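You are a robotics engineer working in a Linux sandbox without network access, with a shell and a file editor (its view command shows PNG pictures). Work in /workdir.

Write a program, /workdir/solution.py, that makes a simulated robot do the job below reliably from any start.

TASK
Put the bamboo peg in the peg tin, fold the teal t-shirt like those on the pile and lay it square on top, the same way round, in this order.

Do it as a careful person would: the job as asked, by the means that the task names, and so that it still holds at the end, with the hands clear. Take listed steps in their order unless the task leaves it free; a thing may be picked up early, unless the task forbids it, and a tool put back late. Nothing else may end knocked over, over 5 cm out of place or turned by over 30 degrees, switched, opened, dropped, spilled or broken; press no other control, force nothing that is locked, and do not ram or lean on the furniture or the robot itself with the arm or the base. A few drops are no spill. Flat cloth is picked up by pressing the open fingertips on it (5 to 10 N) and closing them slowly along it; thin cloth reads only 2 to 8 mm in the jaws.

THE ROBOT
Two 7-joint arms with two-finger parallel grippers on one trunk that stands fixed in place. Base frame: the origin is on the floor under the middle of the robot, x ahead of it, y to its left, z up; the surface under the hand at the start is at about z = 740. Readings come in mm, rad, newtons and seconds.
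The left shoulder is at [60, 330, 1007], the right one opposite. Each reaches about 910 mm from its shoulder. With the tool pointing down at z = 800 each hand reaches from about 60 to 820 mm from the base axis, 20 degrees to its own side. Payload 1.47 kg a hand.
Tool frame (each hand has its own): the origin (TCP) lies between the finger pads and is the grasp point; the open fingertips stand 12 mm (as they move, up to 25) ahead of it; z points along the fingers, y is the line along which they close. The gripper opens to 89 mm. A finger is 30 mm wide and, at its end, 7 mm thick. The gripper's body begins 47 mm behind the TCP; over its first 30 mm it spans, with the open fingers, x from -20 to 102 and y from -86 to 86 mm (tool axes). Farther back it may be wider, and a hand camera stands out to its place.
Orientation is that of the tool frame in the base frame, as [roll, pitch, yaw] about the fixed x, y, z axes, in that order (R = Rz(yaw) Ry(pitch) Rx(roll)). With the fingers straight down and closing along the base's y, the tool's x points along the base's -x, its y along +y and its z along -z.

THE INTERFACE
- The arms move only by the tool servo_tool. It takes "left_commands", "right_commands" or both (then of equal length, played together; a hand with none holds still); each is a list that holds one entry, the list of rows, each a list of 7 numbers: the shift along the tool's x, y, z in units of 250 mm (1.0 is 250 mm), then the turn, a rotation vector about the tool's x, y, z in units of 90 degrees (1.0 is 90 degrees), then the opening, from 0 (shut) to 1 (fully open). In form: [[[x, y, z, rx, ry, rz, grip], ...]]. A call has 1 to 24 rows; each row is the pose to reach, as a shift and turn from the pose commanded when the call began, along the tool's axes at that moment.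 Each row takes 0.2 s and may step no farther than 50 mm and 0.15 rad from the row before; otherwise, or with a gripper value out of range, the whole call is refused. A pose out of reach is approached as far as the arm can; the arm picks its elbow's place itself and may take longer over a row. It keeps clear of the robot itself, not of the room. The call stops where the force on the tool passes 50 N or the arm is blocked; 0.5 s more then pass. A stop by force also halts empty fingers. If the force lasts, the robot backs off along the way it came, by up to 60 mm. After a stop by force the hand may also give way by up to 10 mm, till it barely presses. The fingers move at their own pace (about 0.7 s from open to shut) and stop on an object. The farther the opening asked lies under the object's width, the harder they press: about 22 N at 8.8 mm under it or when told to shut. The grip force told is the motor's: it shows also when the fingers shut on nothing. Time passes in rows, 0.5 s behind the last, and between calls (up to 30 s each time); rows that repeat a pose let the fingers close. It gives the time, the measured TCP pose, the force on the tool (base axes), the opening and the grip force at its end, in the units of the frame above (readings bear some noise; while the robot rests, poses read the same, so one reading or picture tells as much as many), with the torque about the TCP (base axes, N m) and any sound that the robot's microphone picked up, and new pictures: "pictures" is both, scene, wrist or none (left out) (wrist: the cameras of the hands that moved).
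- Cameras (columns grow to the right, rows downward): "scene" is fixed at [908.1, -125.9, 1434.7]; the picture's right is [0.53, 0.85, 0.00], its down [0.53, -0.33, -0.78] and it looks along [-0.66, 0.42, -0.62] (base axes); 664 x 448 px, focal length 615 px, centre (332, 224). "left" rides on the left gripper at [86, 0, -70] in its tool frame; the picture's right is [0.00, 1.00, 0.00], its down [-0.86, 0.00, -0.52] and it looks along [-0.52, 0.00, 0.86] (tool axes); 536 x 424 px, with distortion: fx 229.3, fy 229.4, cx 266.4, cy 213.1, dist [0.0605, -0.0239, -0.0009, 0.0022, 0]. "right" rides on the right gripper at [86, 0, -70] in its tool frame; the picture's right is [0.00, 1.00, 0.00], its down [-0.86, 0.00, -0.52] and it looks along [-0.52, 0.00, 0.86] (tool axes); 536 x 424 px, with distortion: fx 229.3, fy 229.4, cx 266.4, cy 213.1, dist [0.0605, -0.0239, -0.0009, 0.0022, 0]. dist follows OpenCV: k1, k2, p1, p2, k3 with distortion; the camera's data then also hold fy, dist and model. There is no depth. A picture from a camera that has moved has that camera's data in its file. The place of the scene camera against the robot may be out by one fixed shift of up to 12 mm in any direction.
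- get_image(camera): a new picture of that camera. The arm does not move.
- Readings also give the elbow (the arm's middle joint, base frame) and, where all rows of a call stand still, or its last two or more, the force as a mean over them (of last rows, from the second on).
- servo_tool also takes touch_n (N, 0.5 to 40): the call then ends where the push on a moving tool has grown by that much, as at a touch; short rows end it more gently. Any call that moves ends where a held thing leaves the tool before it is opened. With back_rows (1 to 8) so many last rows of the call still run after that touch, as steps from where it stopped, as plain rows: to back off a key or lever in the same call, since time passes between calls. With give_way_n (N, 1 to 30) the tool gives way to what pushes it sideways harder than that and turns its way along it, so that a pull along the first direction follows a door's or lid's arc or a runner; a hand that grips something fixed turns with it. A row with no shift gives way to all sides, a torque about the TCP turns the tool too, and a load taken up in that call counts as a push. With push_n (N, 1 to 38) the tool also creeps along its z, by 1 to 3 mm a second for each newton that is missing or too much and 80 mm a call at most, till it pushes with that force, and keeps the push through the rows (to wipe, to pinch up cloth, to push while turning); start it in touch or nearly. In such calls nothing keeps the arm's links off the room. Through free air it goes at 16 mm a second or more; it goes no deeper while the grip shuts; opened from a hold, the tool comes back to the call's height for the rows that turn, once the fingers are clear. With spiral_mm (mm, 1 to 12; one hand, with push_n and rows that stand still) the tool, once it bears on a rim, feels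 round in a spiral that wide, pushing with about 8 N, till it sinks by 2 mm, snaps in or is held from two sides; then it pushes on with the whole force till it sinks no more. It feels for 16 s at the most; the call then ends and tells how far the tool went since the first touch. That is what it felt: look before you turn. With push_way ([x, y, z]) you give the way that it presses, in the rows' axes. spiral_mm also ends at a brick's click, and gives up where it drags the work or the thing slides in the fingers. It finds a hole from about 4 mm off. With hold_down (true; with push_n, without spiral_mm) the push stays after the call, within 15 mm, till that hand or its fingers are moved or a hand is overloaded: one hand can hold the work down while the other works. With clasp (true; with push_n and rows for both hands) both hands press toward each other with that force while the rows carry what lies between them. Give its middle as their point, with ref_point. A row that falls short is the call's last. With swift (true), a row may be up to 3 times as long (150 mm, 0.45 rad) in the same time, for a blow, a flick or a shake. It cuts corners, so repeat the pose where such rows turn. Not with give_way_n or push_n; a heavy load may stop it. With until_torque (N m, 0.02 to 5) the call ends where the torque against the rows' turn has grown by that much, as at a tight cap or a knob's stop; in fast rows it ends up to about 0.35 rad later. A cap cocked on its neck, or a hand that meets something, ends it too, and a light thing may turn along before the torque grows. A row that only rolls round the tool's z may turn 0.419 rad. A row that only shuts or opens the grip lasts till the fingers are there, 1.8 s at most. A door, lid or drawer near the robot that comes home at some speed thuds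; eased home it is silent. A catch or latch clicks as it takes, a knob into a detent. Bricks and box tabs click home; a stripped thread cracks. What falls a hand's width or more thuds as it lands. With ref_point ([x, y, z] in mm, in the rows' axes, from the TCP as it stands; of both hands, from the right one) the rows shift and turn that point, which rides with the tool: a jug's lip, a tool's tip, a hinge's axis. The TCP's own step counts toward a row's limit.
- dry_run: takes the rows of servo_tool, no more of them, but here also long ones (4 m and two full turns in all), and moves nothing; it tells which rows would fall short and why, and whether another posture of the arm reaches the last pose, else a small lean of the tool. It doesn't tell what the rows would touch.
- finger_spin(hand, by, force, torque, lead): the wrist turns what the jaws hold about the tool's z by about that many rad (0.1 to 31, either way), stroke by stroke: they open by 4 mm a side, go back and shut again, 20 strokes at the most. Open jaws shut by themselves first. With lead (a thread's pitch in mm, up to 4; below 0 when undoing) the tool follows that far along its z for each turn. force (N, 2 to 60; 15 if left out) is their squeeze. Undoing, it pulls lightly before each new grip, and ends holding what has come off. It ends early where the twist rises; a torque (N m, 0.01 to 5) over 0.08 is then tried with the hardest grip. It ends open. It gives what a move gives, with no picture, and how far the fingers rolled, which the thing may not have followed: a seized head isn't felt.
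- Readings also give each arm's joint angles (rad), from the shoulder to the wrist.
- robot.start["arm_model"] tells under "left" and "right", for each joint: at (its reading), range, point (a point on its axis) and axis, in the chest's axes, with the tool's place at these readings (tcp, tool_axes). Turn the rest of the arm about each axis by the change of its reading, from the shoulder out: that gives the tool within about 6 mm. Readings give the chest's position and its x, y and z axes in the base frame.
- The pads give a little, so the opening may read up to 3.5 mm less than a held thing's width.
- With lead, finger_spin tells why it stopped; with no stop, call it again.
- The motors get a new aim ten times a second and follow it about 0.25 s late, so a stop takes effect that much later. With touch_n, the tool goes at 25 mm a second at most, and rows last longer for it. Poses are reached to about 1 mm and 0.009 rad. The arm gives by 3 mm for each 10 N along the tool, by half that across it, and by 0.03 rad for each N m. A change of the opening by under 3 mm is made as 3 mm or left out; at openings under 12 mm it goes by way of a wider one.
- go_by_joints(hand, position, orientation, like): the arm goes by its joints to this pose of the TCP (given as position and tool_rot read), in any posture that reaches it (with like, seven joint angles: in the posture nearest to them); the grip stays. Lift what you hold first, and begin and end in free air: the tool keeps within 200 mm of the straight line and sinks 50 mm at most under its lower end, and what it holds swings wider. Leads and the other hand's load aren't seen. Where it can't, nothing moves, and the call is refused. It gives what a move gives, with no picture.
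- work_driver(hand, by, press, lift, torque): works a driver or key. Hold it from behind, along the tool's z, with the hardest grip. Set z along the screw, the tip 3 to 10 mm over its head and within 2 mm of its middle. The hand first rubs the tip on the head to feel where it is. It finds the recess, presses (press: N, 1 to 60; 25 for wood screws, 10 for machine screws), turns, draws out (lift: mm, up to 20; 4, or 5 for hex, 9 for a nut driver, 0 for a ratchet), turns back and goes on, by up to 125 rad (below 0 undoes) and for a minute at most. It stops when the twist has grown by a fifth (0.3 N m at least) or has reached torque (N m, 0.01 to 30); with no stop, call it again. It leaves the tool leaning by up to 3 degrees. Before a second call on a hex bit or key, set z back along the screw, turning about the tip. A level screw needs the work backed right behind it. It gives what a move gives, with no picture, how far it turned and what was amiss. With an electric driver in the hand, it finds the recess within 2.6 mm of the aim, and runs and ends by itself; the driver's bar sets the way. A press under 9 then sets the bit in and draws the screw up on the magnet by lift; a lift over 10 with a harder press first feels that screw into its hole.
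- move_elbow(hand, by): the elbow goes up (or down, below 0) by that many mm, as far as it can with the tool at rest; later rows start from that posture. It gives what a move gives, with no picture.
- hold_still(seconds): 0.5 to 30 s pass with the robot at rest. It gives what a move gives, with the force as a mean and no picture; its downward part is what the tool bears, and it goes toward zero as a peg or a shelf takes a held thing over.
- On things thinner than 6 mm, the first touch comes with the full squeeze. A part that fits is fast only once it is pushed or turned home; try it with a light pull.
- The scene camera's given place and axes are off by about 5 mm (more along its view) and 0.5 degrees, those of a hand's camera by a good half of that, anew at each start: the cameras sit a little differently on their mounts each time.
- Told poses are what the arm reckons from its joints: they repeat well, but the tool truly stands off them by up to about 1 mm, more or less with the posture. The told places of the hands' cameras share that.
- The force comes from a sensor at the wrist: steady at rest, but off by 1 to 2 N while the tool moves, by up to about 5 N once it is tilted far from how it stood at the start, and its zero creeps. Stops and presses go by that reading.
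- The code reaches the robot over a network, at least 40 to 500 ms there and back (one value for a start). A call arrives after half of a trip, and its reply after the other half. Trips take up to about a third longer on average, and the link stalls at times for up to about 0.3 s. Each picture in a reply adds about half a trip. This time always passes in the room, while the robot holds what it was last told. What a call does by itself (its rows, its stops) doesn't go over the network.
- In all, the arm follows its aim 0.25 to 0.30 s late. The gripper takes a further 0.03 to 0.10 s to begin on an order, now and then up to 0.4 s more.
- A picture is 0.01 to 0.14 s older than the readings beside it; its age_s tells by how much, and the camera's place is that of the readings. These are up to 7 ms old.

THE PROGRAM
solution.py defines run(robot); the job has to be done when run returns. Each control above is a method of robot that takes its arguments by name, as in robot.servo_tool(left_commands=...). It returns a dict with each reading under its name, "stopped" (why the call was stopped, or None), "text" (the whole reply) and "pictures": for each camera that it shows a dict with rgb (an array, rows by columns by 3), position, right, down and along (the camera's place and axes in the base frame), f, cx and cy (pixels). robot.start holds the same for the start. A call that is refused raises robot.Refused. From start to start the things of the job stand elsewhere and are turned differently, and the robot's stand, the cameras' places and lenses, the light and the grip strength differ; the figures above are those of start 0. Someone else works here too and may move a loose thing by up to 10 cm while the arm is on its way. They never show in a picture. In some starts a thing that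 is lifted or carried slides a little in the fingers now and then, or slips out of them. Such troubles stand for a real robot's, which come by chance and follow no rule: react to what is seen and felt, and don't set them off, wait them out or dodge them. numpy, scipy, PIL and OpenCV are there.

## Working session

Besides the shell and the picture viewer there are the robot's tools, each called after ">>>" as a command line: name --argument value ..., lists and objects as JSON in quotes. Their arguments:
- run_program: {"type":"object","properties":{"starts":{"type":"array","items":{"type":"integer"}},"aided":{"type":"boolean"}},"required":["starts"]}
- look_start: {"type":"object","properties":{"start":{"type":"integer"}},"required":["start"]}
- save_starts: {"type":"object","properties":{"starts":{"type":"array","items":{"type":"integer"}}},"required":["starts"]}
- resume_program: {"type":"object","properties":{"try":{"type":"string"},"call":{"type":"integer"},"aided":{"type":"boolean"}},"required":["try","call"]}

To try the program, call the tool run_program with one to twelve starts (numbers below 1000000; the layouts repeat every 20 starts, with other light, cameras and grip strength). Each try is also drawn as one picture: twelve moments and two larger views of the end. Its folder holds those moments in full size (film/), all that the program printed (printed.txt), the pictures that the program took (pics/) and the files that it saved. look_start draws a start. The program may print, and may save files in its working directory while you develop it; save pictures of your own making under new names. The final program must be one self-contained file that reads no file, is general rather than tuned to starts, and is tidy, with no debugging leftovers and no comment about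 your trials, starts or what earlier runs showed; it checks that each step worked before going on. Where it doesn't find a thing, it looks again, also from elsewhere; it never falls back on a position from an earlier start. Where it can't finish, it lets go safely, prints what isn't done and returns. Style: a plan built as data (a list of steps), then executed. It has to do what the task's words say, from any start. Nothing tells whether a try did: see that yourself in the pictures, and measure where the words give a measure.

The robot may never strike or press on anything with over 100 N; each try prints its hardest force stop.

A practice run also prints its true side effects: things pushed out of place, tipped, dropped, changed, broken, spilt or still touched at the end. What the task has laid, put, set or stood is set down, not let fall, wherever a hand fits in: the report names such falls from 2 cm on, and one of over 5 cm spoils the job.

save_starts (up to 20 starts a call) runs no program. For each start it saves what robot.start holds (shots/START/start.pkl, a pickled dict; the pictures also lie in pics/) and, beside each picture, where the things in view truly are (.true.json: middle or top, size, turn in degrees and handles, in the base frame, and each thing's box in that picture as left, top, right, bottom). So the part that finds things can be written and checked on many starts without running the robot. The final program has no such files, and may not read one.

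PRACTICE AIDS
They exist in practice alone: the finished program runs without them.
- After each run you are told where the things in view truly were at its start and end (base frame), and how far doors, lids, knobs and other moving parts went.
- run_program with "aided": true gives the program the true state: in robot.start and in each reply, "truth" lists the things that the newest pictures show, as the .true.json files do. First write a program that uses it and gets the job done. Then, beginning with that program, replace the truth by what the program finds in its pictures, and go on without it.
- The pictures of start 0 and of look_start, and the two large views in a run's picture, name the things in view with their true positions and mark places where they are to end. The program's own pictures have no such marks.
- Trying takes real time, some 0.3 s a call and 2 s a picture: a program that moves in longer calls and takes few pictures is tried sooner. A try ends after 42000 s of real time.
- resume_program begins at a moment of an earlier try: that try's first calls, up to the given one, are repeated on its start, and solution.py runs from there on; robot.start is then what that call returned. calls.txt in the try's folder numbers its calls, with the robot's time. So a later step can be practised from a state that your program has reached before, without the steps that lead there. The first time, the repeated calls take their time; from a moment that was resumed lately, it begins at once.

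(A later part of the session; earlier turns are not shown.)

```bash
cd /workdir; cat src/b_steps.py
```

```text
# ---------------------------------------------------------------- the job

LOOKOUTS = [{"left": (470, 330), "right": (470, -230)}, {"left": (540, 150), "right": (520, -420)},
            {"left": (400, 480), "right": (420, 0)}]
HANGING_FROM = np.array([430.0, -10.0, 1470.0])
NIP = 0.45  # opening with which flat cloth is pinched
TAB = 19.0  # how far from the middle of that opening the cloth leaves the shut fingers
SHOULDER_GRIP = np.array([78.0, 174.0])
HEM_DROP = 756.0
STRETCH = False
FIRST_FOLD = 92.0
HEM_EXIT = 138.0
PACKET_NIP, PACKET_BITE, PACKET_HANDS = 0.6, 38.0, {"right": 0}


class Job:
    """The arms, and what is known so far of the things on the table."""

    def __init__(self, robot):
        self.arms = Arms(robot)
        self.tin = self.pile = self.shirt = self.footprint = None
        self.grips, self.span, self.peg_taken = {}, 0.0, False

    def search(self, name, find):
        """Look from one place after another till a thing is found."""
        for places in LOOKOUTS:
            found = find(self.arms.look(places, 1170))
            if found is not None:
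                return found
        raise Setback(f"the {name} is not in sight")

    def see_shirt(self, middle, z=TABLE + 5):
        """Take the footprint of the shirt that lies about here; gives its points and those of its print."""
        pictures = self.arms.look({hand: (middle[0] + 60, middle[1] + 150 * SIDE[hand]) for hand in HANDS})
        self.footprint = find_shirt(pictures, self.pile, z)
        if self.footprint is None:
            raise Setback("the shirt is not where it was laid")
        return GRID[self.footprint], print_on(mosaic(pictures, z)[0], self.footprint)

    def free_spot(self, shape, wanted, spots):
        """The spot nearest to the wanted one at which a shape keeps clear of the tin and the pile."""
        edge = dense(shape, 12.0)

        def cost(spot):
            points = place(spot, edge)
            crowding = (2 * max(35 - gap(self.tin, TIN, points).min(), 0) ** 2
                        + max(25 - gap(self.pile, BOARD, points).min(), 0) ** 2)
            return crowding + abs(spot - wanted) @ [2, 0.5, 8]

        return min((np.array(spot, float) for spot in itertools.product(*spots)), key=cost)

    def let_go(self):
        """Lower whatever is held to the table, open the fingers and lift the hands clear."""
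        arms = self.arms
        for hand in HANDS:
            q = arms.pose[hand]
            if q[6] < 1:
                low = changed(q, z=min(q[2], TABLE + 30), lean=(0, 0)) if arms.holds(hand) else q
                try:
                    arms.move({hand: [low, changed(low, opening=0.5), changed(low, z=max(low[2], 880), opening=0.5)]})
                except (Setback, arms.robot.Refused):
                    arms.move({hand: [changed(arms.pose[hand], opening=0.5)]})


def find_things(job):
    for hand, xy in LOOKOUTS[0].items():
        job.arms.by_joints(hand, pose(xy, 1170, -180))
    job.tin, job.pile = job.search("tin", find_tin), job.search("pile", find_pile)


def take_peg(job):
    arms, peg = job.arms, job.search("peg", find_peg)
    for _ in range(4):
        arms.move({"left": [pose(peg, TABLE + 130, easy_yaw("left", peg, peg[2]), opening=0.6)]})
        expected, peg = peg, find_peg([arms.picture("left")])
        if peg is None:
            raise Setback("the peg is no longer there")
        if distance(peg, expected) < 15:
            break
    q = pose(peg, TABLE + 3, wrap(peg[2], arms.pose["left"][3], 180), opening=0.6)
    arms.move({"left": [changed(q, rise=47), q]})
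    arms.move({"left": [changed(q, opening=0)] * 2})
    if not 8 < arms.width("left") < 26:
        raise Setback("the peg is not between the fingers")
    job.peg_taken = True
    arms.carry({"left": [changed(q, rise=50, opening=0)]})


def lower_peg_into_tin(job):
    arms = job.arms
    for _ in range(4):
        expected = job.tin
        arms.carry({"left": [pose(expected, TABLE + 53, easy_yaw("left", expected, expected[2]))]})
        job.tin = find_tin([arms.picture("left")])
        if job.tin is None:
            job.tin = job.search("tin", find_tin)
        elif distance(job.tin, expected) < 20:
            break
    q = pose(job.tin, TABLE + 53, wrap(job.tin[2], arms.pose["left"][3], 180))
    arms.carry({"left": [q, changed(q, z=TABLE + 19)]})
    arms.move({"left": [changed(q, z=TABLE + 4)]}, step=4, touch_n=4)
    q = changed(arms.pose["left"], opening=0.34)
    arms.move({"left": [q, q, changed(q, z=TABLE + 60)]})


def peg_is_in_tin(job):
    arms = job.arms
    q = pose(job.tin, TABLE + 160, easy_yaw("left", job.tin, job.tin[2]), opening=1.0)
    arms.move({"left": [changed(arms.pose["left"], z=q[2]), q]})
    peg = find_peg([arms.picture("left")], TABLE + 16)
    return peg is not None and gap(job.tin, TIN, peg[:2]) < -10


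def put_peg_in_tin(job):
    if job.peg_taken and peg_is_in_tin(job):
        return
    take_peg(job)
    lower_peg_into_tin(job)
    if not peg_is_in_tin(job):
        raise Setback("the peg does not show in the tin")


def watching_pose(x, y, z):
    """The left hand, level and pointing at the hanging shirt, with its camera underneath."""
    return pose((x, y), z, -90, (0, -86), 0.8)


def lift_by_loose_end(job):
    arms, top = job.arms, HANGING_FROM
    ends = loose_ends(job.search("shirt", lambda pictures: find_shirt(pictures, job.pile)))
    if not ends:
        raise Setback("the shirt shows no end to take")
    tip, inward = ends[0]
    yaw = easy_yaw("right", tip, angle_of(inward), 360)
    arms.move({"left": [pose((430, 330), 1100, -135, opening=1.0), watching_pose(350, 270, 1000)],
               "right": [pose(tip, 950, yaw, opening=1.0)]})
    close_up = find_shirt([arms.picture("right")], job.pile)
    nearby = [end for end, _ in loose_ends(close_up) if distance(end, tip) < 25] if close_up is not None else []
    if not nearby:
        raise Setback("the shirt has been moved")
    xy = min(nearby, key=lambda end: distance(end, tip)) + 19 * inward
    arms.pinch({"right": (pose(xy, TABLE, yaw, opening=0.55), (0, 0))})
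    turn = -90 - yaw
    arms.carry({"right": [pose(xy, 980, yaw), pose(top, 1200, yaw + 0.4 * turn, (0, 15)),
                          pose(top, 1380, yaw + 0.95 * turn, (0, 50))] + [pose(top, top[2], -90, (0, 80))] * 7})


def catch_hanging_corner(job):
    arms, top = job.arms, HANGING_FROM
    for back in (0, 30, 60):
        pictures = []
        for x in (340, 490, 415):
            arms.move({"left": [watching_pose(x, 240 + back, 922)]})
            pictures.append(arms.picture("left"))
        corner = find_hanging_corner(pictures, top)
        if corner is None:
            continue
        held = corner + 12 * (top - corner) / np.linalg.norm(top - corner)
        q = pose(held - [0, 15, 0], held[2] - 4, -90, (0, -75), 0.8)
        below = [changed(q, (0, 100), -45), changed(q, rise=-50), changed(q, rise=-25), q]
        arms.move({"left": below + [changed(q, rise=0.3 * i, opening=0.8 * (i < 2)) for i in range(1, 6)]})
        if arms.holds("left"):
            job.span = np.linalg.norm(top - held)
            return
        arms.move({"left": [q, q] + below[::-1]})
    raise Setback("the hanging corner could not be caught")


def spread_along_diagonal(job):
    arms = job.arms
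    spot = job.free_spot(DIAGONAL, (390, 30, 0), (range(270, 411, 20), range(-60, 260, 10), range(-20, 21, 5)))
    start = dict(arms.pose)
    middle = (start["left"][:3] + start["right"][:3]) / 2
    ways = {hand: [] for hand in HANDS}
    for hand, slant in (("left", -12), ("right", 40)):
        side = SIDE[hand]
        for share in (0.25, 0.5, 0.75, 1):
            up, across = unit(90 * share)
            p = middle + (np.r_[place(spot, (130, 0)), 1150] - middle) * share - [0, 0, 50 * up * across]
            p += side * (job.span - 25) / 2 * np.r_[across * unit(spot[2] + 90), -up]
            ways[hand].append(pose(p, p[2], -90 + spot[2] * share, (0, start[hand][5] * (1 - share) + slant * share)))
        for s, z, slant in ((295, 1070, 28), (290, 980, 20), (155, 838, 10), (0, HEM_DROP if side > 0 else 762, 5)):
            lean = unit(spot[2] + 90) * slant * (-0.4 if side > 0 else 1)
            ways[hand].append(pose(place(spot, (s, side * (job.span / 2 - 3))), z, -90 + spot[2], lean))
    arms.carry(ways)
    arms.release({hand: unit(spot[2] + 90) * 14 * SIDE[hand] for hand in HANDS}, NIP)
    job.shirt = spot


def find_side_seam(job):
    """Check that the shirt lies open but for one corner, and choose grips at both ends of its free side."""
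    points, _ = job.see_shirt(place(job.shirt, (115, 0)))
    miss, spot, crease = fit_shirt(job.footprint)

    def on_table(st, side):
        return folded(crease, place(spot, np.multiply(st, [1, side])))

    side = min((1, -1), key=lambda k: beyond(crease, on_table(CUFF, k)))
    shoulder = on_table(SHOULDER_GRIP, side)
    along, outward = ((on_table(SHOULDER_GRIP + step, side) - shoulder) for step in np.eye(2))
    if miss > 0.22 or wrap(angle_of(outward) - angle_of(along)) > 0:
        raise Setback("the shirt has not come open")
    cuff = on_table(CUFF, side)
    seen = min((end for end, _ in loose_ends(job.footprint)), key=lambda end: distance(end, cuff))
    if distance(seen, cuff) < 30:
        shoulder += (seen - cuff) / 2
    corner = farthest(points, (along + outward) / 2 ** 0.5)
    job.grips = {"left": corner - 15 * along - 4 * outward, "right": shoulder}
    job.shirt = np.array([*job.shirt[:2], wrap(angle_of(along), 140)]), job.shirt
    job.axis, job.shirt = job.shirt[0][2], job.shirt[1]


def flap_way(spot, side, s, t, crease, start, yaw, slants):
    """The arc on which a hand takes the cloth at (s, t) over a crease that runs along the shirt."""
    radius, outward = t - crease - 6, side * unit(spot[2] + 90)
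    way = []
    for turn in np.linspace(start, 180, 11):
        out, up = unit(turn)
        way.append(pose(place(spot, (s, side * (crease + 6 + radius * out))), TABLE + 5 + 0.85 * radius * up + turn / 22,
                        yaw, -outward * out * slants[out < 0]))
    return way


def turn_over_and_fold_left(job):
    """Hang the shirt by its side, trail it face down over the table and fold that side back."""
    arms, axis = job.arms, job.axis
    shape = np.vstack([SHIRT[SHIRT[:, 1] < FIRST_FOLD], [(HEM, FIRST_FOLD + 15), (20, FIRST_FOLD + 15)]][::1])
    shape = np.c_[SHIRT[:, 0], np.minimum(SHIRT[:, 1], FIRST_FOLD + 20)]
    spot = job.free_spot(shape, (245, 0, 8), (range(215, 266, 10), range(-60, 260, 8), range(-8, 13, 4)))
    inward = unit(axis + 90)
    yaws = {"left": easy_yaw("left", job.grips["left"], (axis - 180)) if axis > 135 else axis - 180, "right": axis - 180}
    arms.pinch({hand: (pose(xy, TABLE - 0.5, yaws[hand], opening=NIP), inward * (hand == "left"))
                for hand, xy in job.grips.items()})
    hem, shoulder = arms.pose["left"][:2], arms.pose["right"][:2]
    length = np.sqrt(distance(hem, shoulder) ** 2 - (SHOULDER_GRIP[1] - HEM_EXIT) ** 2) - 3
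    t_held = {"left": HEM_EXIT, "right": SHOULDER_GRIP[1] - TAB}

    def in_air(xy, z, heading, share):
        return {hand: pose(xy + SIDE[hand] * unit(heading) * length / 2, z + t_held[hand],
                           yaws[hand] + (spot[2] - axis) * share) for hand in HANDS}

    def follow(stations, step=48.0):
        arms.carry({hand: [station[hand] for station in stations] for hand in HANDS}, step)

    middle, centre, high = (hem + shoulder) / 2, place(spot, (245, -40)), PILE_TOP + CUFF[1] + 10
    goal, turn = place(spot, (245, -283)), spot[2] + 20 - axis
    follow([in_air(middle + 40 * inward, TABLE, axis, 0), in_air(0.6 * middle + 0.4 * centre, high - 130, axis + 0.2 * turn, 0.2),
            in_air(centre, high, axis + 0.5 * turn, 0.5), in_air(centre, high, axis + 0.85 * turn, 0.85)])
    if STRETCH:
        q, apart = arms.pose["left"], unit(axis + 0.85 * turn)
        arms.move({"left": [changed(q, 36 * apart)]}, step=3, touch_n=3.5)
        length += (arms.pose["left"] - q)[:2] @ apart - 5
    follow([in_air(goal, high, axis + turn, 1)] * 3)

    stations, across = [], unit(spot[2] + 90)
    for touching, slope, slack in ((-CUFF[1], 90, (-33, 47)), (-SEAM, 90, (42, 27)), (-60, 68, (25, 25)),
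                                   (30, 48, (8, 8)), (72, 38, (0, 0))):
        out, up = unit(slope)
        t = {hand: touching - behind + (t_held[hand] - touching) * out for hand, behind in zip(HANDS, slack)}
        half = np.sqrt(length ** 2 - (1 - out) * (t["left"] - t["right"]) ** 2) / 2
        s = {hand: SHOULDER_GRIP[0] + length / 2 + SIDE[hand] * half for hand in HANDS}
        stations.append({hand: pose(place(spot, (s[hand], t[hand])), TABLE + 4 + (t_held[hand] - touching) * up,
                                    yaws[hand] + spot[2] - axis, across * (90 - slope) * slant)
                         for hand, slant in zip(HANDS, (-0.15, 0.25))})
    follow(stations, 40)
    arms.carry({hand: flap_way(spot, 1, s[hand], t_held[hand], FIRST_FOLD, 50, yaws[hand] + spot[2] - axis, (slant, 28))
                for hand, slant in zip(HANDS, (10, -18))})
    arms.release({hand: -28 * across for hand in HANDS})
    job.shirt = spot


def find_right_side(job):
    """Check the first fold, and choose the second crease and grips on the hem and the cuff."""
    points, white = job.see_shirt(place(job.shirt, (215, -20)))
    st = local(job.shirt, points)
    rows = np.linspace(st[:, 0].min() + 70, st[:, 0].max() - 40, 20)
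    right, left = side_edges(st, rows)
    first = np.mean((left - right)[10:]) - SEAM
    width = np.clip(2 * first, PACKET_WIDTH - 10, PACKET_WIDTH + 10)
    job.shirt = aligned(job.shirt, points, rows, left - width / 2)
    job.crease = width / 2 + 5
    st = local(job.shirt, points)
    job.grips = {"left": farthest(st, unit(-45)) + [-16, 4], "right": farthest(st[st[:, 0] < 230], unit(-85)) + [4, 7]}
    if len(white) > 100 or not 50 < first < 125 or st[:, 0].max() < 380:
        raise Setback("the shirt does not lie flat on its face")


def fold_right(job):
    arms, spot = job.arms, job.shirt
    yaw, inward = spot[2] - 180, unit(spot[2] + 90)
    arms.pinch({hand: (pose(place(spot, st), TABLE - 0.5, yaw, opening=NIP), inward) for hand, st in job.grips.items()})
    arms.carry({hand: flap_way(spot, -1, s, -t - TAB, job.crease, 24, yaw, (10, 28 if hand == "left" else 8))
                for hand, (s, t) in job.grips.items()})
    arms.release({hand: 28 * inward for hand in HANDS})


def find_hem(job):
    """Check that the shirt is now a straight strip, and find the middle of its hem."""
    points, _ = job.see_shirt(place(job.shirt, (215, 0)), TABLE + 8)
    st = local(job.shirt, points)
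    rows = np.linspace(st[:, 0].min() + 45, st[:, 0].max() - 20, 24)
    right, left = side_edges(st, rows)
    job.shirt = aligned(job.shirt, points, rows[:14], (left + right)[:14] / 2)
    st = local(job.shirt, points)
    end = np.percentile(st[:, 0], 99.3)
    job.hem = np.array([end, side_edges(st, [end - 35, end - 20]).mean()])
    if not PACKET_WIDTH - 50 < np.min(left - right) or np.max(left - right) > PACKET_WIDTH + 60:
        raise Setback("the sides are not folded in evenly")


def fold_in_half(job):
    arms, spot, (end, middle) = job.arms, job.shirt, job.hem
    along, across = unit(spot[2]), unit(spot[2] + 90)
    yaws = {hand: spot[2] - 180 + 80 * SIDE[hand] for hand in HANDS}
    arms.pinch({hand: (pose(place(spot, (end - 8, middle + 58 * SIDE[hand])), TABLE + 2, yaws[hand],
                            -10 * SIDE[hand] * across, 0.5), -along) for hand in HANDS})
    start, stop = end - 29, 2 * (PACKET_LENGTH + 8) - end + 29
    ways = {hand: [] for hand in HANDS}
    for hand, turn in itertools.product(HANDS, np.linspace(15, 180, 12)):
        share = (1 - unit(turn)[0]) / 2
        xy = place(spot, (start + (stop - start) * share, middle * (1 - share) + 58 * SIDE[hand]))
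        z = TABLE + 4 + 24 * share + 0.42 * (start - stop) * unit(turn)[1]
        ways[hand].append(pose(xy, z, yaws[hand], 6 * share * along - 10 * SIDE[hand] * across))
    arms.carry(ways)
    arms.release({hand: -28 * along for hand in HANDS})


def find_packet(job):
    """Check the size of the packet, find the middle of its fold and see once more where the pile is."""
    points, _ = job.see_shirt(place(job.shirt, (150, 0)), TABLE + 12)
    st = local(job.shirt, points)
    near, far = st[:, 0].min(), np.percentile(st[:, 0], 99)
    job.fold, job.length = np.array([far, side_edges(st, [far - 50, far - 35, far - 20]).mean()]), far - near
    if abs(job.length - PACKET_LENGTH) > 50:
        raise Setback("the packet is not of the pile's size")
    pile = find_pile(job.arms.look({"right": job.pile[:2] + [20, 0]}, 1080))
    job.pile = job.search("pile", find_pile) if pile is None else pile


def lay_on_pile(job):
    """Lift the packet by its fold and trail it onto the pile, collar first, which turns it face up."""
    arms, spot, pile = job.arms, job.shirt, job.pile
    along, opened = unit(spot[2]), PACKET_NIP * FULL_OPENING
    turn = {hand: -180 + 80 * np.sign(t) if t else -270 for hand, t in PACKET_HANDS.items()}

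    def slant(at, t):
        return -10 * np.sign(t) * unit(at[2] + 90)

    arms.pinch({hand: (pose(place(spot, job.fold + [opened / 2 - PACKET_BITE, t]), TABLE + 5, spot[2] + turn[hand],
                            slant(spot, t) - 8 * along, PACKET_NIP), -along) for hand, t in PACKET_HANDS.items()})
    hanging = job.length - PACKET_BITE + 5
    high = PILE_TOP + hanging + 20
    far = job.length / 2
    lift = ((0.85, TABLE + 0.5 * hanging), (0.5, TABLE + 0.87 * hanging), (0.2, TABLE + hanging), (0.2, high))
    arms.carry({hand: [pose(place(spot, (job.fold[0] - PACKET_BITE - hanging * (1 - share), job.fold[1] + t)), z,
                            spot[2] + turn[hand], slant(spot, t)) for share, z in lift]
                for hand, t in PACKET_HANDS.items()}, 35)
    arms.carry({hand: [pose(place(pile, (far + 50, -t * -1)), high, pile[2] + turn[hand], slant(pile, t))] * 4
                for hand, t in PACKET_HANDS.items()}, 35)
    ways = {hand: [] for hand in PACKET_HANDS}
    for laid, slope, slack in ((0.05, 90, 35), (0.27, 80, 28), (0.52, 65, 14), (0.77, 45, 4), (1, 0, 0)):
        out, up = unit(slope) * hanging * (1 - laid)
        for hand, t in PACKET_HANDS.items():
            ways[hand].append(pose(place(pile, (far + slack - hanging * laid - out, t)), PILE_TOP + up + 14 * laid,
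                                   pile[2] + turn[hand], slant(pile, t) + 20 * laid * unit(pile[2])))
    arms.carry(ways, 35)
    arms.release({hand: -40 * unit(pile[2]) for hand in PACKET_HANDS}, 0.5)


def check_pile(job):
    job.arms.look({"left": (470, 200), "right": job.pile[:2] + [20, 0]}, 1080)


Step = namedtuple("Step", "name action back_to")
OPEN_OUT = lift_by_loose_end
PLAN = [
    Step("find the tin and the pile", find_things, find_things),
    Step("put the peg in the tin", put_peg_in_tin, put_peg_in_tin),
    Step("lift the shirt by a loose end", lift_by_loose_end, OPEN_OUT),
    Step("catch the opposite corner", catch_hanging_corner, OPEN_OUT),
    Step("spread the shirt", spread_along_diagonal, OPEN_OUT),
    Step("find its side seam", find_side_seam, OPEN_OUT),
    Step("turn it over and fold one side in", turn_over_and_fold_left, OPEN_OUT),
    Step("find its other side", find_right_side, OPEN_OUT),
    Step("fold the other side in", fold_right, OPEN_OUT),
    Step("find its hem", find_hem, OPEN_OUT),
    Step("fold it in half", fold_in_half, OPEN_OUT),
    Step("find the packet", find_packet, OPEN_OUT),
    Step("lay it on the pile", lay_on_pile, OPEN_OUT),
    Step("check the pile", check_pile, OPEN_OUT),
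]
MOST_SETBACKS = 8


def run(robot):
    job, actions, index, setbacks = Job(robot), [step.action for step in PLAN], 0, 0
    while index < len(PLAN):
        step = PLAN[index]
        try:
            step.action(job)
            index += 1
        except (Setback, robot.Refused) as trouble:
            print(f"Could not {step.name}: {trouble}")
            job.let_go()
            setbacks += 1
            if setbacks > MOST_SETBACKS:
                print("Not done: " + "; ".join(step.name for step in PLAN[index:]))
                return
            measured_before = isinstance(trouble, Missed) and step.action is not OPEN_OUT
            index = index - 1 if measured_before else actions.index(step.back_to)
```

```bash
cd /workdir; cat src/z_dev.py src/v009.py; cat dev/fake.py dev/show.py dev/pre.py; ls dev runs
```

```text
# ======== development hooks
import os, sys, time, pickle, traceback
_F=open('log.txt','w'); _T0=time.time(); _N=[0,0]; _J=[None]; _TRUE={}
np.set_printoptions(precision=1,suppress=True,linewidth=200)
def log(*a): print(*a,file=_F,flush=True)
START=int(os.getcwd().split('start')[-1].split('_')[0]); FAKE=os.getcwd().startswith('/tmp')
def _step():
    f=sys._getframe(1); names=[]
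    while f: names.append(f.f_code.co_name); f=f.f_back
    acts=[s.action.__name__ for s in PLAN]
    return next((n for n in names if n in acts or n=='let_go'),'x'),next((n for n in names if n in('pinch','release','look','carry')),'move')
def _keep(o,tag):
    pickle.dump(o,open(f'obs_{_N[1]:03d}_{tag}.pkl','wb')); _N[1]+=1
    for t in o.get('truth') or []:
        _TRUE[t['name']]=t
        if 'own_corners' in t: log('      obs',_N[1]-1,tag,np.array(t['own_corners']+[t['neck']]).astype(int).tolist(),t['lies_open'],t['top_z'])
class Spy:
    def __init__(s,r): s.r=r; s.start=r.start; s.Refused=r.Refused; s.last=r.start
    def say(s,o,what):
        _N[0]+=1; s.last=o; step,kind=_step()
        log(f"{_N[0]} [{step}.{what or kind}] t={o['time']:.0f} wall={time.time()-_T0:.0f}",*[f"{h[0]}:{np.round(o[h+'_position']).astype(int).tolist()} F{o[h+'_force']} w{o[h+'_grip_width']} j{np.array(o[h+'_joint angles'])[[2,3,6]]}" for h in HANDS],'STOP '+o['stopped'][:90] if o['stopped'] else '')
        for l in o['text'].split('\n'):
            if 'reach' in l or 'sound' in l or 'heard' in l: log('    !!',l[:200])
        return o
    def servo_tool(s,**k):
        step,kind=_step(); cloth=step not in('put_peg_in_tin','find_things','lift_by_loose_end')
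        n=max(len(v[0]) for a,v in k.items() if a.endswith('commands'))
        if FILM and cloth and (kind=='carry' or (kind=='pinch' and k.get('right_commands',[[[1]]])[0][-1][-1]==0)): k['pictures']='both'
        o=s.say(s.r.servo_tool(**k),'')
        if 'pictures' in k: _keep(o,step+'.'+kind)
        return o
    def go_by_joints(s,**k): return s.say(s.r.go_by_joints(**k),'joints')
    def get_image(s,camera):
        o=s.r.get_image(camera=camera); _N[0]+=1; _keep({**s.last,**o},_step()[0]+'.'+camera); return o
def _spy(name):
    f=globals()[name]
    def g(*a,**k):
        r=f(*a,**k); log('     ',name,r); return r
    globals()[name]=g
for _n in('find_tin','find_pile','find_peg','fit_shirt','find_hanging_corner'): _spy(_n)
_se=side_edges
def side_edges(st,rows):
    r=_se(st,rows)
    if len(rows)>5: log('      edges s',st[:,0].min().round(),st[:,0].max().round(),'right',r[0][::3].astype(int),'left',r[1][::3].astype(int))
    return r
_fs=Job.free_spot
def _free(s,shape,*a):
    r=_fs(s,shape,*a); p=place(r,dense(shape,12.)); log('      spot',r,'tin',gap(s.tin,TIN,p).min().round(),'board',gap(s.pile,BOARD,p).min().round()); return r
Job.free_spot=_free
_run=run; FILM=True
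def print(*a,**k):
    import builtins
    if 'file' not in k: log('PRINT',*a)
    builtins.print(*a,**k)
_lg=Job.let_go
def _let(s):
    if sys.exc_info()[0] is Setback and _N[0]>GIVE_UP_AFTER: globals()['MOST_SETBACKS']=0
    _lg(s)
Job.let_go=_let; GIVE_UP_AFTER=0
def extra(job): pass
def run(robot):
    spy=Spy(robot); init=Job.__init__
    def keep(s,r): init(s,r); _J[0]=s
    Job.__init__=keep
    try: _run(spy); extra(_J[0])
    except Exception: log(traceback.format_exc())
GIVE_UP_AFTER=32
A,B_,C=np.array([78.,174.]),np.array([72.,163.]),np.array([90.,186.]); ONE={'right':0}; TWO={'left':55,'right':-55}
VAR={ # shoulder grip, hem drop, stretch, nip, bite, hands
300:(A,756,0,.6,38,TWO),316:(A,800,1,.6,38,TWO),320:(B_,800,0,.6,38,ONE),305:(A,800,1,.6,38,ONE),309:(C,756,1,.75,50,ONE),301:(A,800,0,.5,30,ONE),
304:(A,800,0,.6,38,ONE),319:(B_,756,1,.75,50,ONE),313:(C,800,0,.6,38,ONE),310:(A,756,1,.9,62,ONE),315:(B_,800,1,.5,30,ONE),317:(A,800,0,.75,50,ONE)}
SHOULDER_GRIP,HEM_DROP,STRETCH,PACKET_NIP,PACKET_BITE,PACKET_HANDS=VAR.get(START,VAR[305]); log(VAR.get(START))
def extra(job):
    p=job.pile; a=job.arms
    a.move({'left':[pose(place(p,(0,340)),930,-90,(0,-60),1)]}); a.picture('left')
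"""Kinematic stand-in for the robot: catches crashes, too-long rows and joint limits."""
import sys,os,json,pickle,copy,runpy,numpy as np
sys.path.insert(0,'/workdir/dev')
from kin import *
class Refused(Exception): pass
class Fake:
    Refused=Refused
    def __init__(s,n,start=None):
        s.start=start or pickle.load(open(f'/workdir/shots/{n%20}/start.pkl','rb'))
        if 'truth' not in s.start:
            s.start['truth']=sum((json.load(open(f'/workdir/shots/{n%20}/pics/000_{c}.true.json'))['things'] for c in('scene','left','right')),[])
        s.K={h:Kin(h) for h in HANDS}; s.q={h:np.array(s.start[h+'_joint angles']) for h in HANDS}
        s.p={h:np.array(s.start[h+'_position']) for h in HANDS}; s.R={h:Rot.from_euler('xyz',s.start[h+'_tool_rot']).as_matrix() for h in HANDS}
        s.g={h:s.start[h+'_grip_width'] for h in HANDS}; s.t=0; s.n=0
    def reply(s,pics=None,stop=None):
        o={k:v for k,v in s.start.items() if k!='pictures'}; o['time']=s.t; o['stopped']=stop; o['text']=''; o['pictures']=s.start['pictures'] if pics else {}
        for h in HANDS:
            o[h+'_position']=list(s.p[h]); o[h+'_tool_rot']=list(Rot.from_matrix(s.R[h]).as_euler('xyz')); o[h+'_grip_width']=max(s.g[h],4.); o[h+'_joint angles']=list(s.q[h])
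        return o
    def servo_tool(s,left_commands=None,right_commands=None,pictures=None,swift=False,touch_n=None,**kw):
        s.n+=1; stop=None; N=0; s.track={h:[] for h in HANDS}
        for h,c in (('left',left_commands),('right',right_commands)):
            if c is None: continue
            rows=np.array(c[0]); assert 1<=len(rows)<=24; N=len(rows)
            p0,R0=s.p[h],s.R[h]; k=3 if swift else 1; warned=False
            for i,r in enumerate(rows):
                p=p0+R0@r[:3]*250; R=R0@Rot.from_rotvec(r[3:6]*np.pi/2).as_matrix()
                v=Rot.from_matrix(s.R[h].T@R).as_rotvec(); lim=0.419 if np.linalg.norm(v[:2])<1e-3 else 0.15*k
                if np.linalg.norm(p-s.p[h])>50*k or np.linalg.norm(v)>lim or not 0<=r[6]<=1: raise Refused(f'call {s.n} row {i+1} {h} {np.linalg.norm(p-s.p[h])} {v}')
                if touch_n and p[2]<764: stop='touch'; break
                q=s.q[h]; K=s.K[h]
                p1,R1,P,A=K.fk(q); J=np.vstack([np.cross(A,p1-P).T/300,A.T]); nul=np.linalg.svd(J)[2][-1]
                gr=-np.array([0,0,1,0,0.3,0,0])*q-((q-K.rng.mean(1))/(np.ptp(K.rng,axis=1)/2))**7*2
                q,ok=K.ik(p,R,q+nul*np.clip(nul@gr*0.2,-.05,.05))
                if not ok and not warned: print(f'!! call {s.n} row {i+1} {h} unreachable',np.round(p),np.round(q,2),file=sys.stderr); warned=True
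                s.q[h]=q; s.p[h]=p; s.R[h]=R; s.g[h]=r[6]*88.8; s.track[h].append(q)
        s.t+=N*.2+.7; s.clearance()
        return s.reply(pictures,stop)
    def clearance(s):
        T=s.track; n=max(len(T[h]) for h in HANDS); worst=(1e9,)
        for i in range(n):
            pts={}
            for h in HANDS:
                q=T[h][min(i,len(T[h])-1)] if T[h] else s.q[h]; p,R,P,A=s.K[h].fk(q); sh=np.array([60,330*(1 if h=='left' else -1),1007.]); wr=p-211*R[:,2]
                ch=[sh,P[3],wr,p-80*R[:,2]]; pts[h]=np.vstack([np.linspace(a,b,8) for a,b in zip(ch,ch[1:])])
            D=np.linalg.norm(pts['left'][:,None]-pts['right'][None],axis=2); worst=min(worst,(round(D.min()),i,*np.unravel_index(D.argmin(),D.shape)))
        if worst[0]<140: print('   close call',s.n,[int(x) for x in worst],np.round(s.p['left']),np.round(s.p['right']),file=sys.stderr)
    def go_by_joints(s,hand,position,orientation,like=None):
        R=Rot.from_euler('xyz',orientation).as_matrix(); q,ok=s.K[hand].ik(np.array(position),R,like if like is not None else s.q[hand],200)
        if not ok: print('!! go_by_joints unreachable',hand,position,file=sys.stderr)
        s.q[hand]=q; s.p[hand]=np.array(position); s.R[hand]=R; s.t+=3; s.n+=1; return s.reply()
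    def get_image(s,camera): s.t+=.3; return s.reply(True)
    def hold_still(s,seconds): s.t+=seconds; return s.reply()
if __name__=='__main__':
    import io,contextlib
    for n in map(int,sys.argv[1:]):
        d=f'/tmp/fake/000_start{n}'; os.makedirs(d,exist_ok=True); os.chdir(d)
        import glob; src=[x for x in glob.glob('/workdir/runs/00[56]_start*') if int(x.split('start')[1])%20==n%20]
        f=Fake(n); o=pickle.load(open(sorted(src)[-1]+'/obs_000_survey.pkl','rb')); f.start['pictures']={**f.start['pictures'],**o['pictures']}; f.start['pictures']={k:f.start['pictures'][k] for k in ('left','right','scene')}; print('start',n,file=sys.stderr)
        with contextlib.redirect_stdout(io.StringIO()): runpy.run_path('/workdir/solution.py')['run'](f)
        print('   time',round(f.t),'calls',f.n,file=sys.stderr)
import sys,glob,os; sys.path.insert(0,'/workdir/dev')
from vis import *
def tile(ims,cols):
    h=max(i.shape[0] for i in ims); w=max(i.shape[1] for i in ims)
    ims=[cv2.copyMakeBorder(i,0,h-i.shape[0],0,w-i.shape[1],0) for i in ims]
    ims+=[np.zeros_like(ims[0])]*(-len(ims)%cols)
    return np.vstack([np.hstack(ims[i:i+cols]) for i in range(0,len(ims),cols)])
def lab(im,t): 
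    im=np.ascontiguousarray(im); cv2.putText(im,t,(4,im.shape[0]-6),0,0.5,(0,0,0),3); cv2.putText(im,t,(4,im.shape[0]-6),0,0.5,(0,255,255),1); return im
def runs(n): return sorted(glob.glob(f'/workdir/runs/{int(n):03d}_*'),key=lambda d:int(d.split('start')[1].split('_')[0]))
def obs(d,tag): return [load(f) for f in sorted(glob.glob(f'{d}/obs_*_{tag}.pkl'))]
def bgr(p,s=1): 
    im=p['rgb'][:,:,::-1].copy(); return im if s==1 else cv2.resize(im,None,fx=s,fy=s,interpolation=cv2.INTER_AREA if s<1 else cv2.INTER_CUBIC)
def shirt(o):
    for t in o.get('truth') or []:
        if t['name']=='teal t-shirt' and 'own_corners' in t: return t
def stage(n,tags,cam='right',xr=(180,720),half=270,res=2.0,cols=6,out='v/a.jpg',only=None,z=745):
    ims=[]
    for tag in tags:
      for d in runs(n):
        s=int(d.split('start')[1].split('_')[0])
        if only and s not in only: continue
        o=obs(d,tag)
        if not o: ims.append(lab(np.zeros((50,50,3),'u1'),str(s))); continue
        o=o[-1]; t=shirt(o); c=t['centre'][1] if t else 50; yr=(int(c-half),int(c+half))
        im=ortho(o['pictures'][cam],z=z,xr=xr,yr=yr,res=res)
        if t:
            for k,p in enumerate(t['own_corners']+[t['neck']]): cv2.putText(im,'HHSSN'[k],(int((yr[1]-p[1])/res)-4,int((xr[1]-p[0])/res)+4),0,0.35,(0,0,255),1)
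        ims.append(lab(im,f'{s} {tag}'))
    cv2.imwrite(out,tile(ims,cols))
def seq(d,items,s=0.6,cols=5,out='v/a.jpg'):
    ims=[]
    for f in sorted(glob.glob(f'{d}/obs_*.pkl')):
        tag=os.path.basename(f)[8:-4]
        for t,c in items:
            if t==tag:
                o=load(f)
                for cam in c.split():
                    if cam in o['pictures']:
                        im=bgr(o['pictures'][cam]); im=cv2.resize(im,(int(536*s),int(424*s)),interpolation=cv2.INTER_AREA)
                        ims.append(lab(im,f"{d.split('start')[1]} {os.path.basename(f)[5:7]} {tag} {cam}"))
    if out: cv2.imwrite(out,tile(ims,cols))
    return ims
def looks(n,tags,only=None,xr=(170,760),half=300,res=2.0,cols=6,out='v/a.jpg',z=746,per_run=False):
    ims=[]; R=[d for d in runs(n) if not only or int(d.split('start')[1].split('_')[0]) in only]
    for d,tag in ([(d,t) for d in R for t in tags] if per_run else [(d,t) for t in tags for d in R]):
        s=d.split('start')[1]; o=obs(d,tag)
        if not o: ims.append(lab(np.zeros((50,90,3),'u1'),s)); continue
        o=o[-1]; t=shirt(o); c=np.mean([o[h+'_position'][1] for h in ('left','right') if h in o['pictures']]); yr=(int(c-half),int(c+half))
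        A,B=[ortho(o['pictures'].get(k) or o['pictures'].get('left') or o['pictures']['right'],z=z,xr=xr,yr=yr,res=res) for k in('left','right')]; A=(A*min(1.6,120/A[:,:,1].mean())).clip(0,255).astype('u1'); B=(B*min(1.6,120/B[:,:,1].mean())).clip(0,255).astype('u1')
        im=np.hstack([A[:,:A.shape[1]//2],B[:,A.shape[1]//2:]])
        if t:
            for k,p in enumerate(t['own_corners']+[t['neck']]): cv2.putText(im,'HHSsN'[k],(int((yr[1]-p[1])/res)-4,int((xr[1]-p[0])/res)+4),0,0.35,(0,0,255),1)
        ims.append(lab(im,f'{s} {tag}'))
    cv2.imwrite(out,tile(ims,cols))
import sys; sys.path.insert(0,'/workdir/dev')
from show import *
exec(open('/workdir/dev/lib1.py').read()+open('/workdir/dev/see.py').read()+open('/workdir/dev/things.py').read()+open('/workdir/dev/common.py').read())
def log(*a): pass
np.set_printoptions(precision=1,suppress=True,linewidth=200)
def gains(d): 
    o=obs(d,'survey')[0]; return {h:colour_gains(o['pictures'][h]) for h in HANDS}
dev:
common.py
e1.py
e2.py
e3.py
e4.py
e5.py
e6.py
fake.py
h1.py
kin.py
layouts.py
lib0.py
lib1.py
pre.py
see.py
show.py
things.py
vis.py

runs:
002_start4
003_start11
003_start4
003_start5
003_start9
004_start25
004_start29
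004_start45
004_start49
004_start5
004_start65
004_start69
004_start85
004_start89
004_start9
005_start16
005_start19
005_start2
005_start22
005_start24
005_start25
005_start29
005_start36
005_start39
005_start4
005_start5
005_start9
006_start100
006_start101
006_start102
006_start103
006_start104
006_start105
006_start106
006_start107
006_start108
006_start109
007_start120
007_start121
007_start122
007_start123
007_start124
007_start125
007_start126
007_start127
007_start128
007_start129
007_start136
007_start140
008_start200
008_start201
008_start205
008_start209
008_start216
008_start220
008_start225
008_start229
008_start236
008_start240
008_start245
008_start249
```

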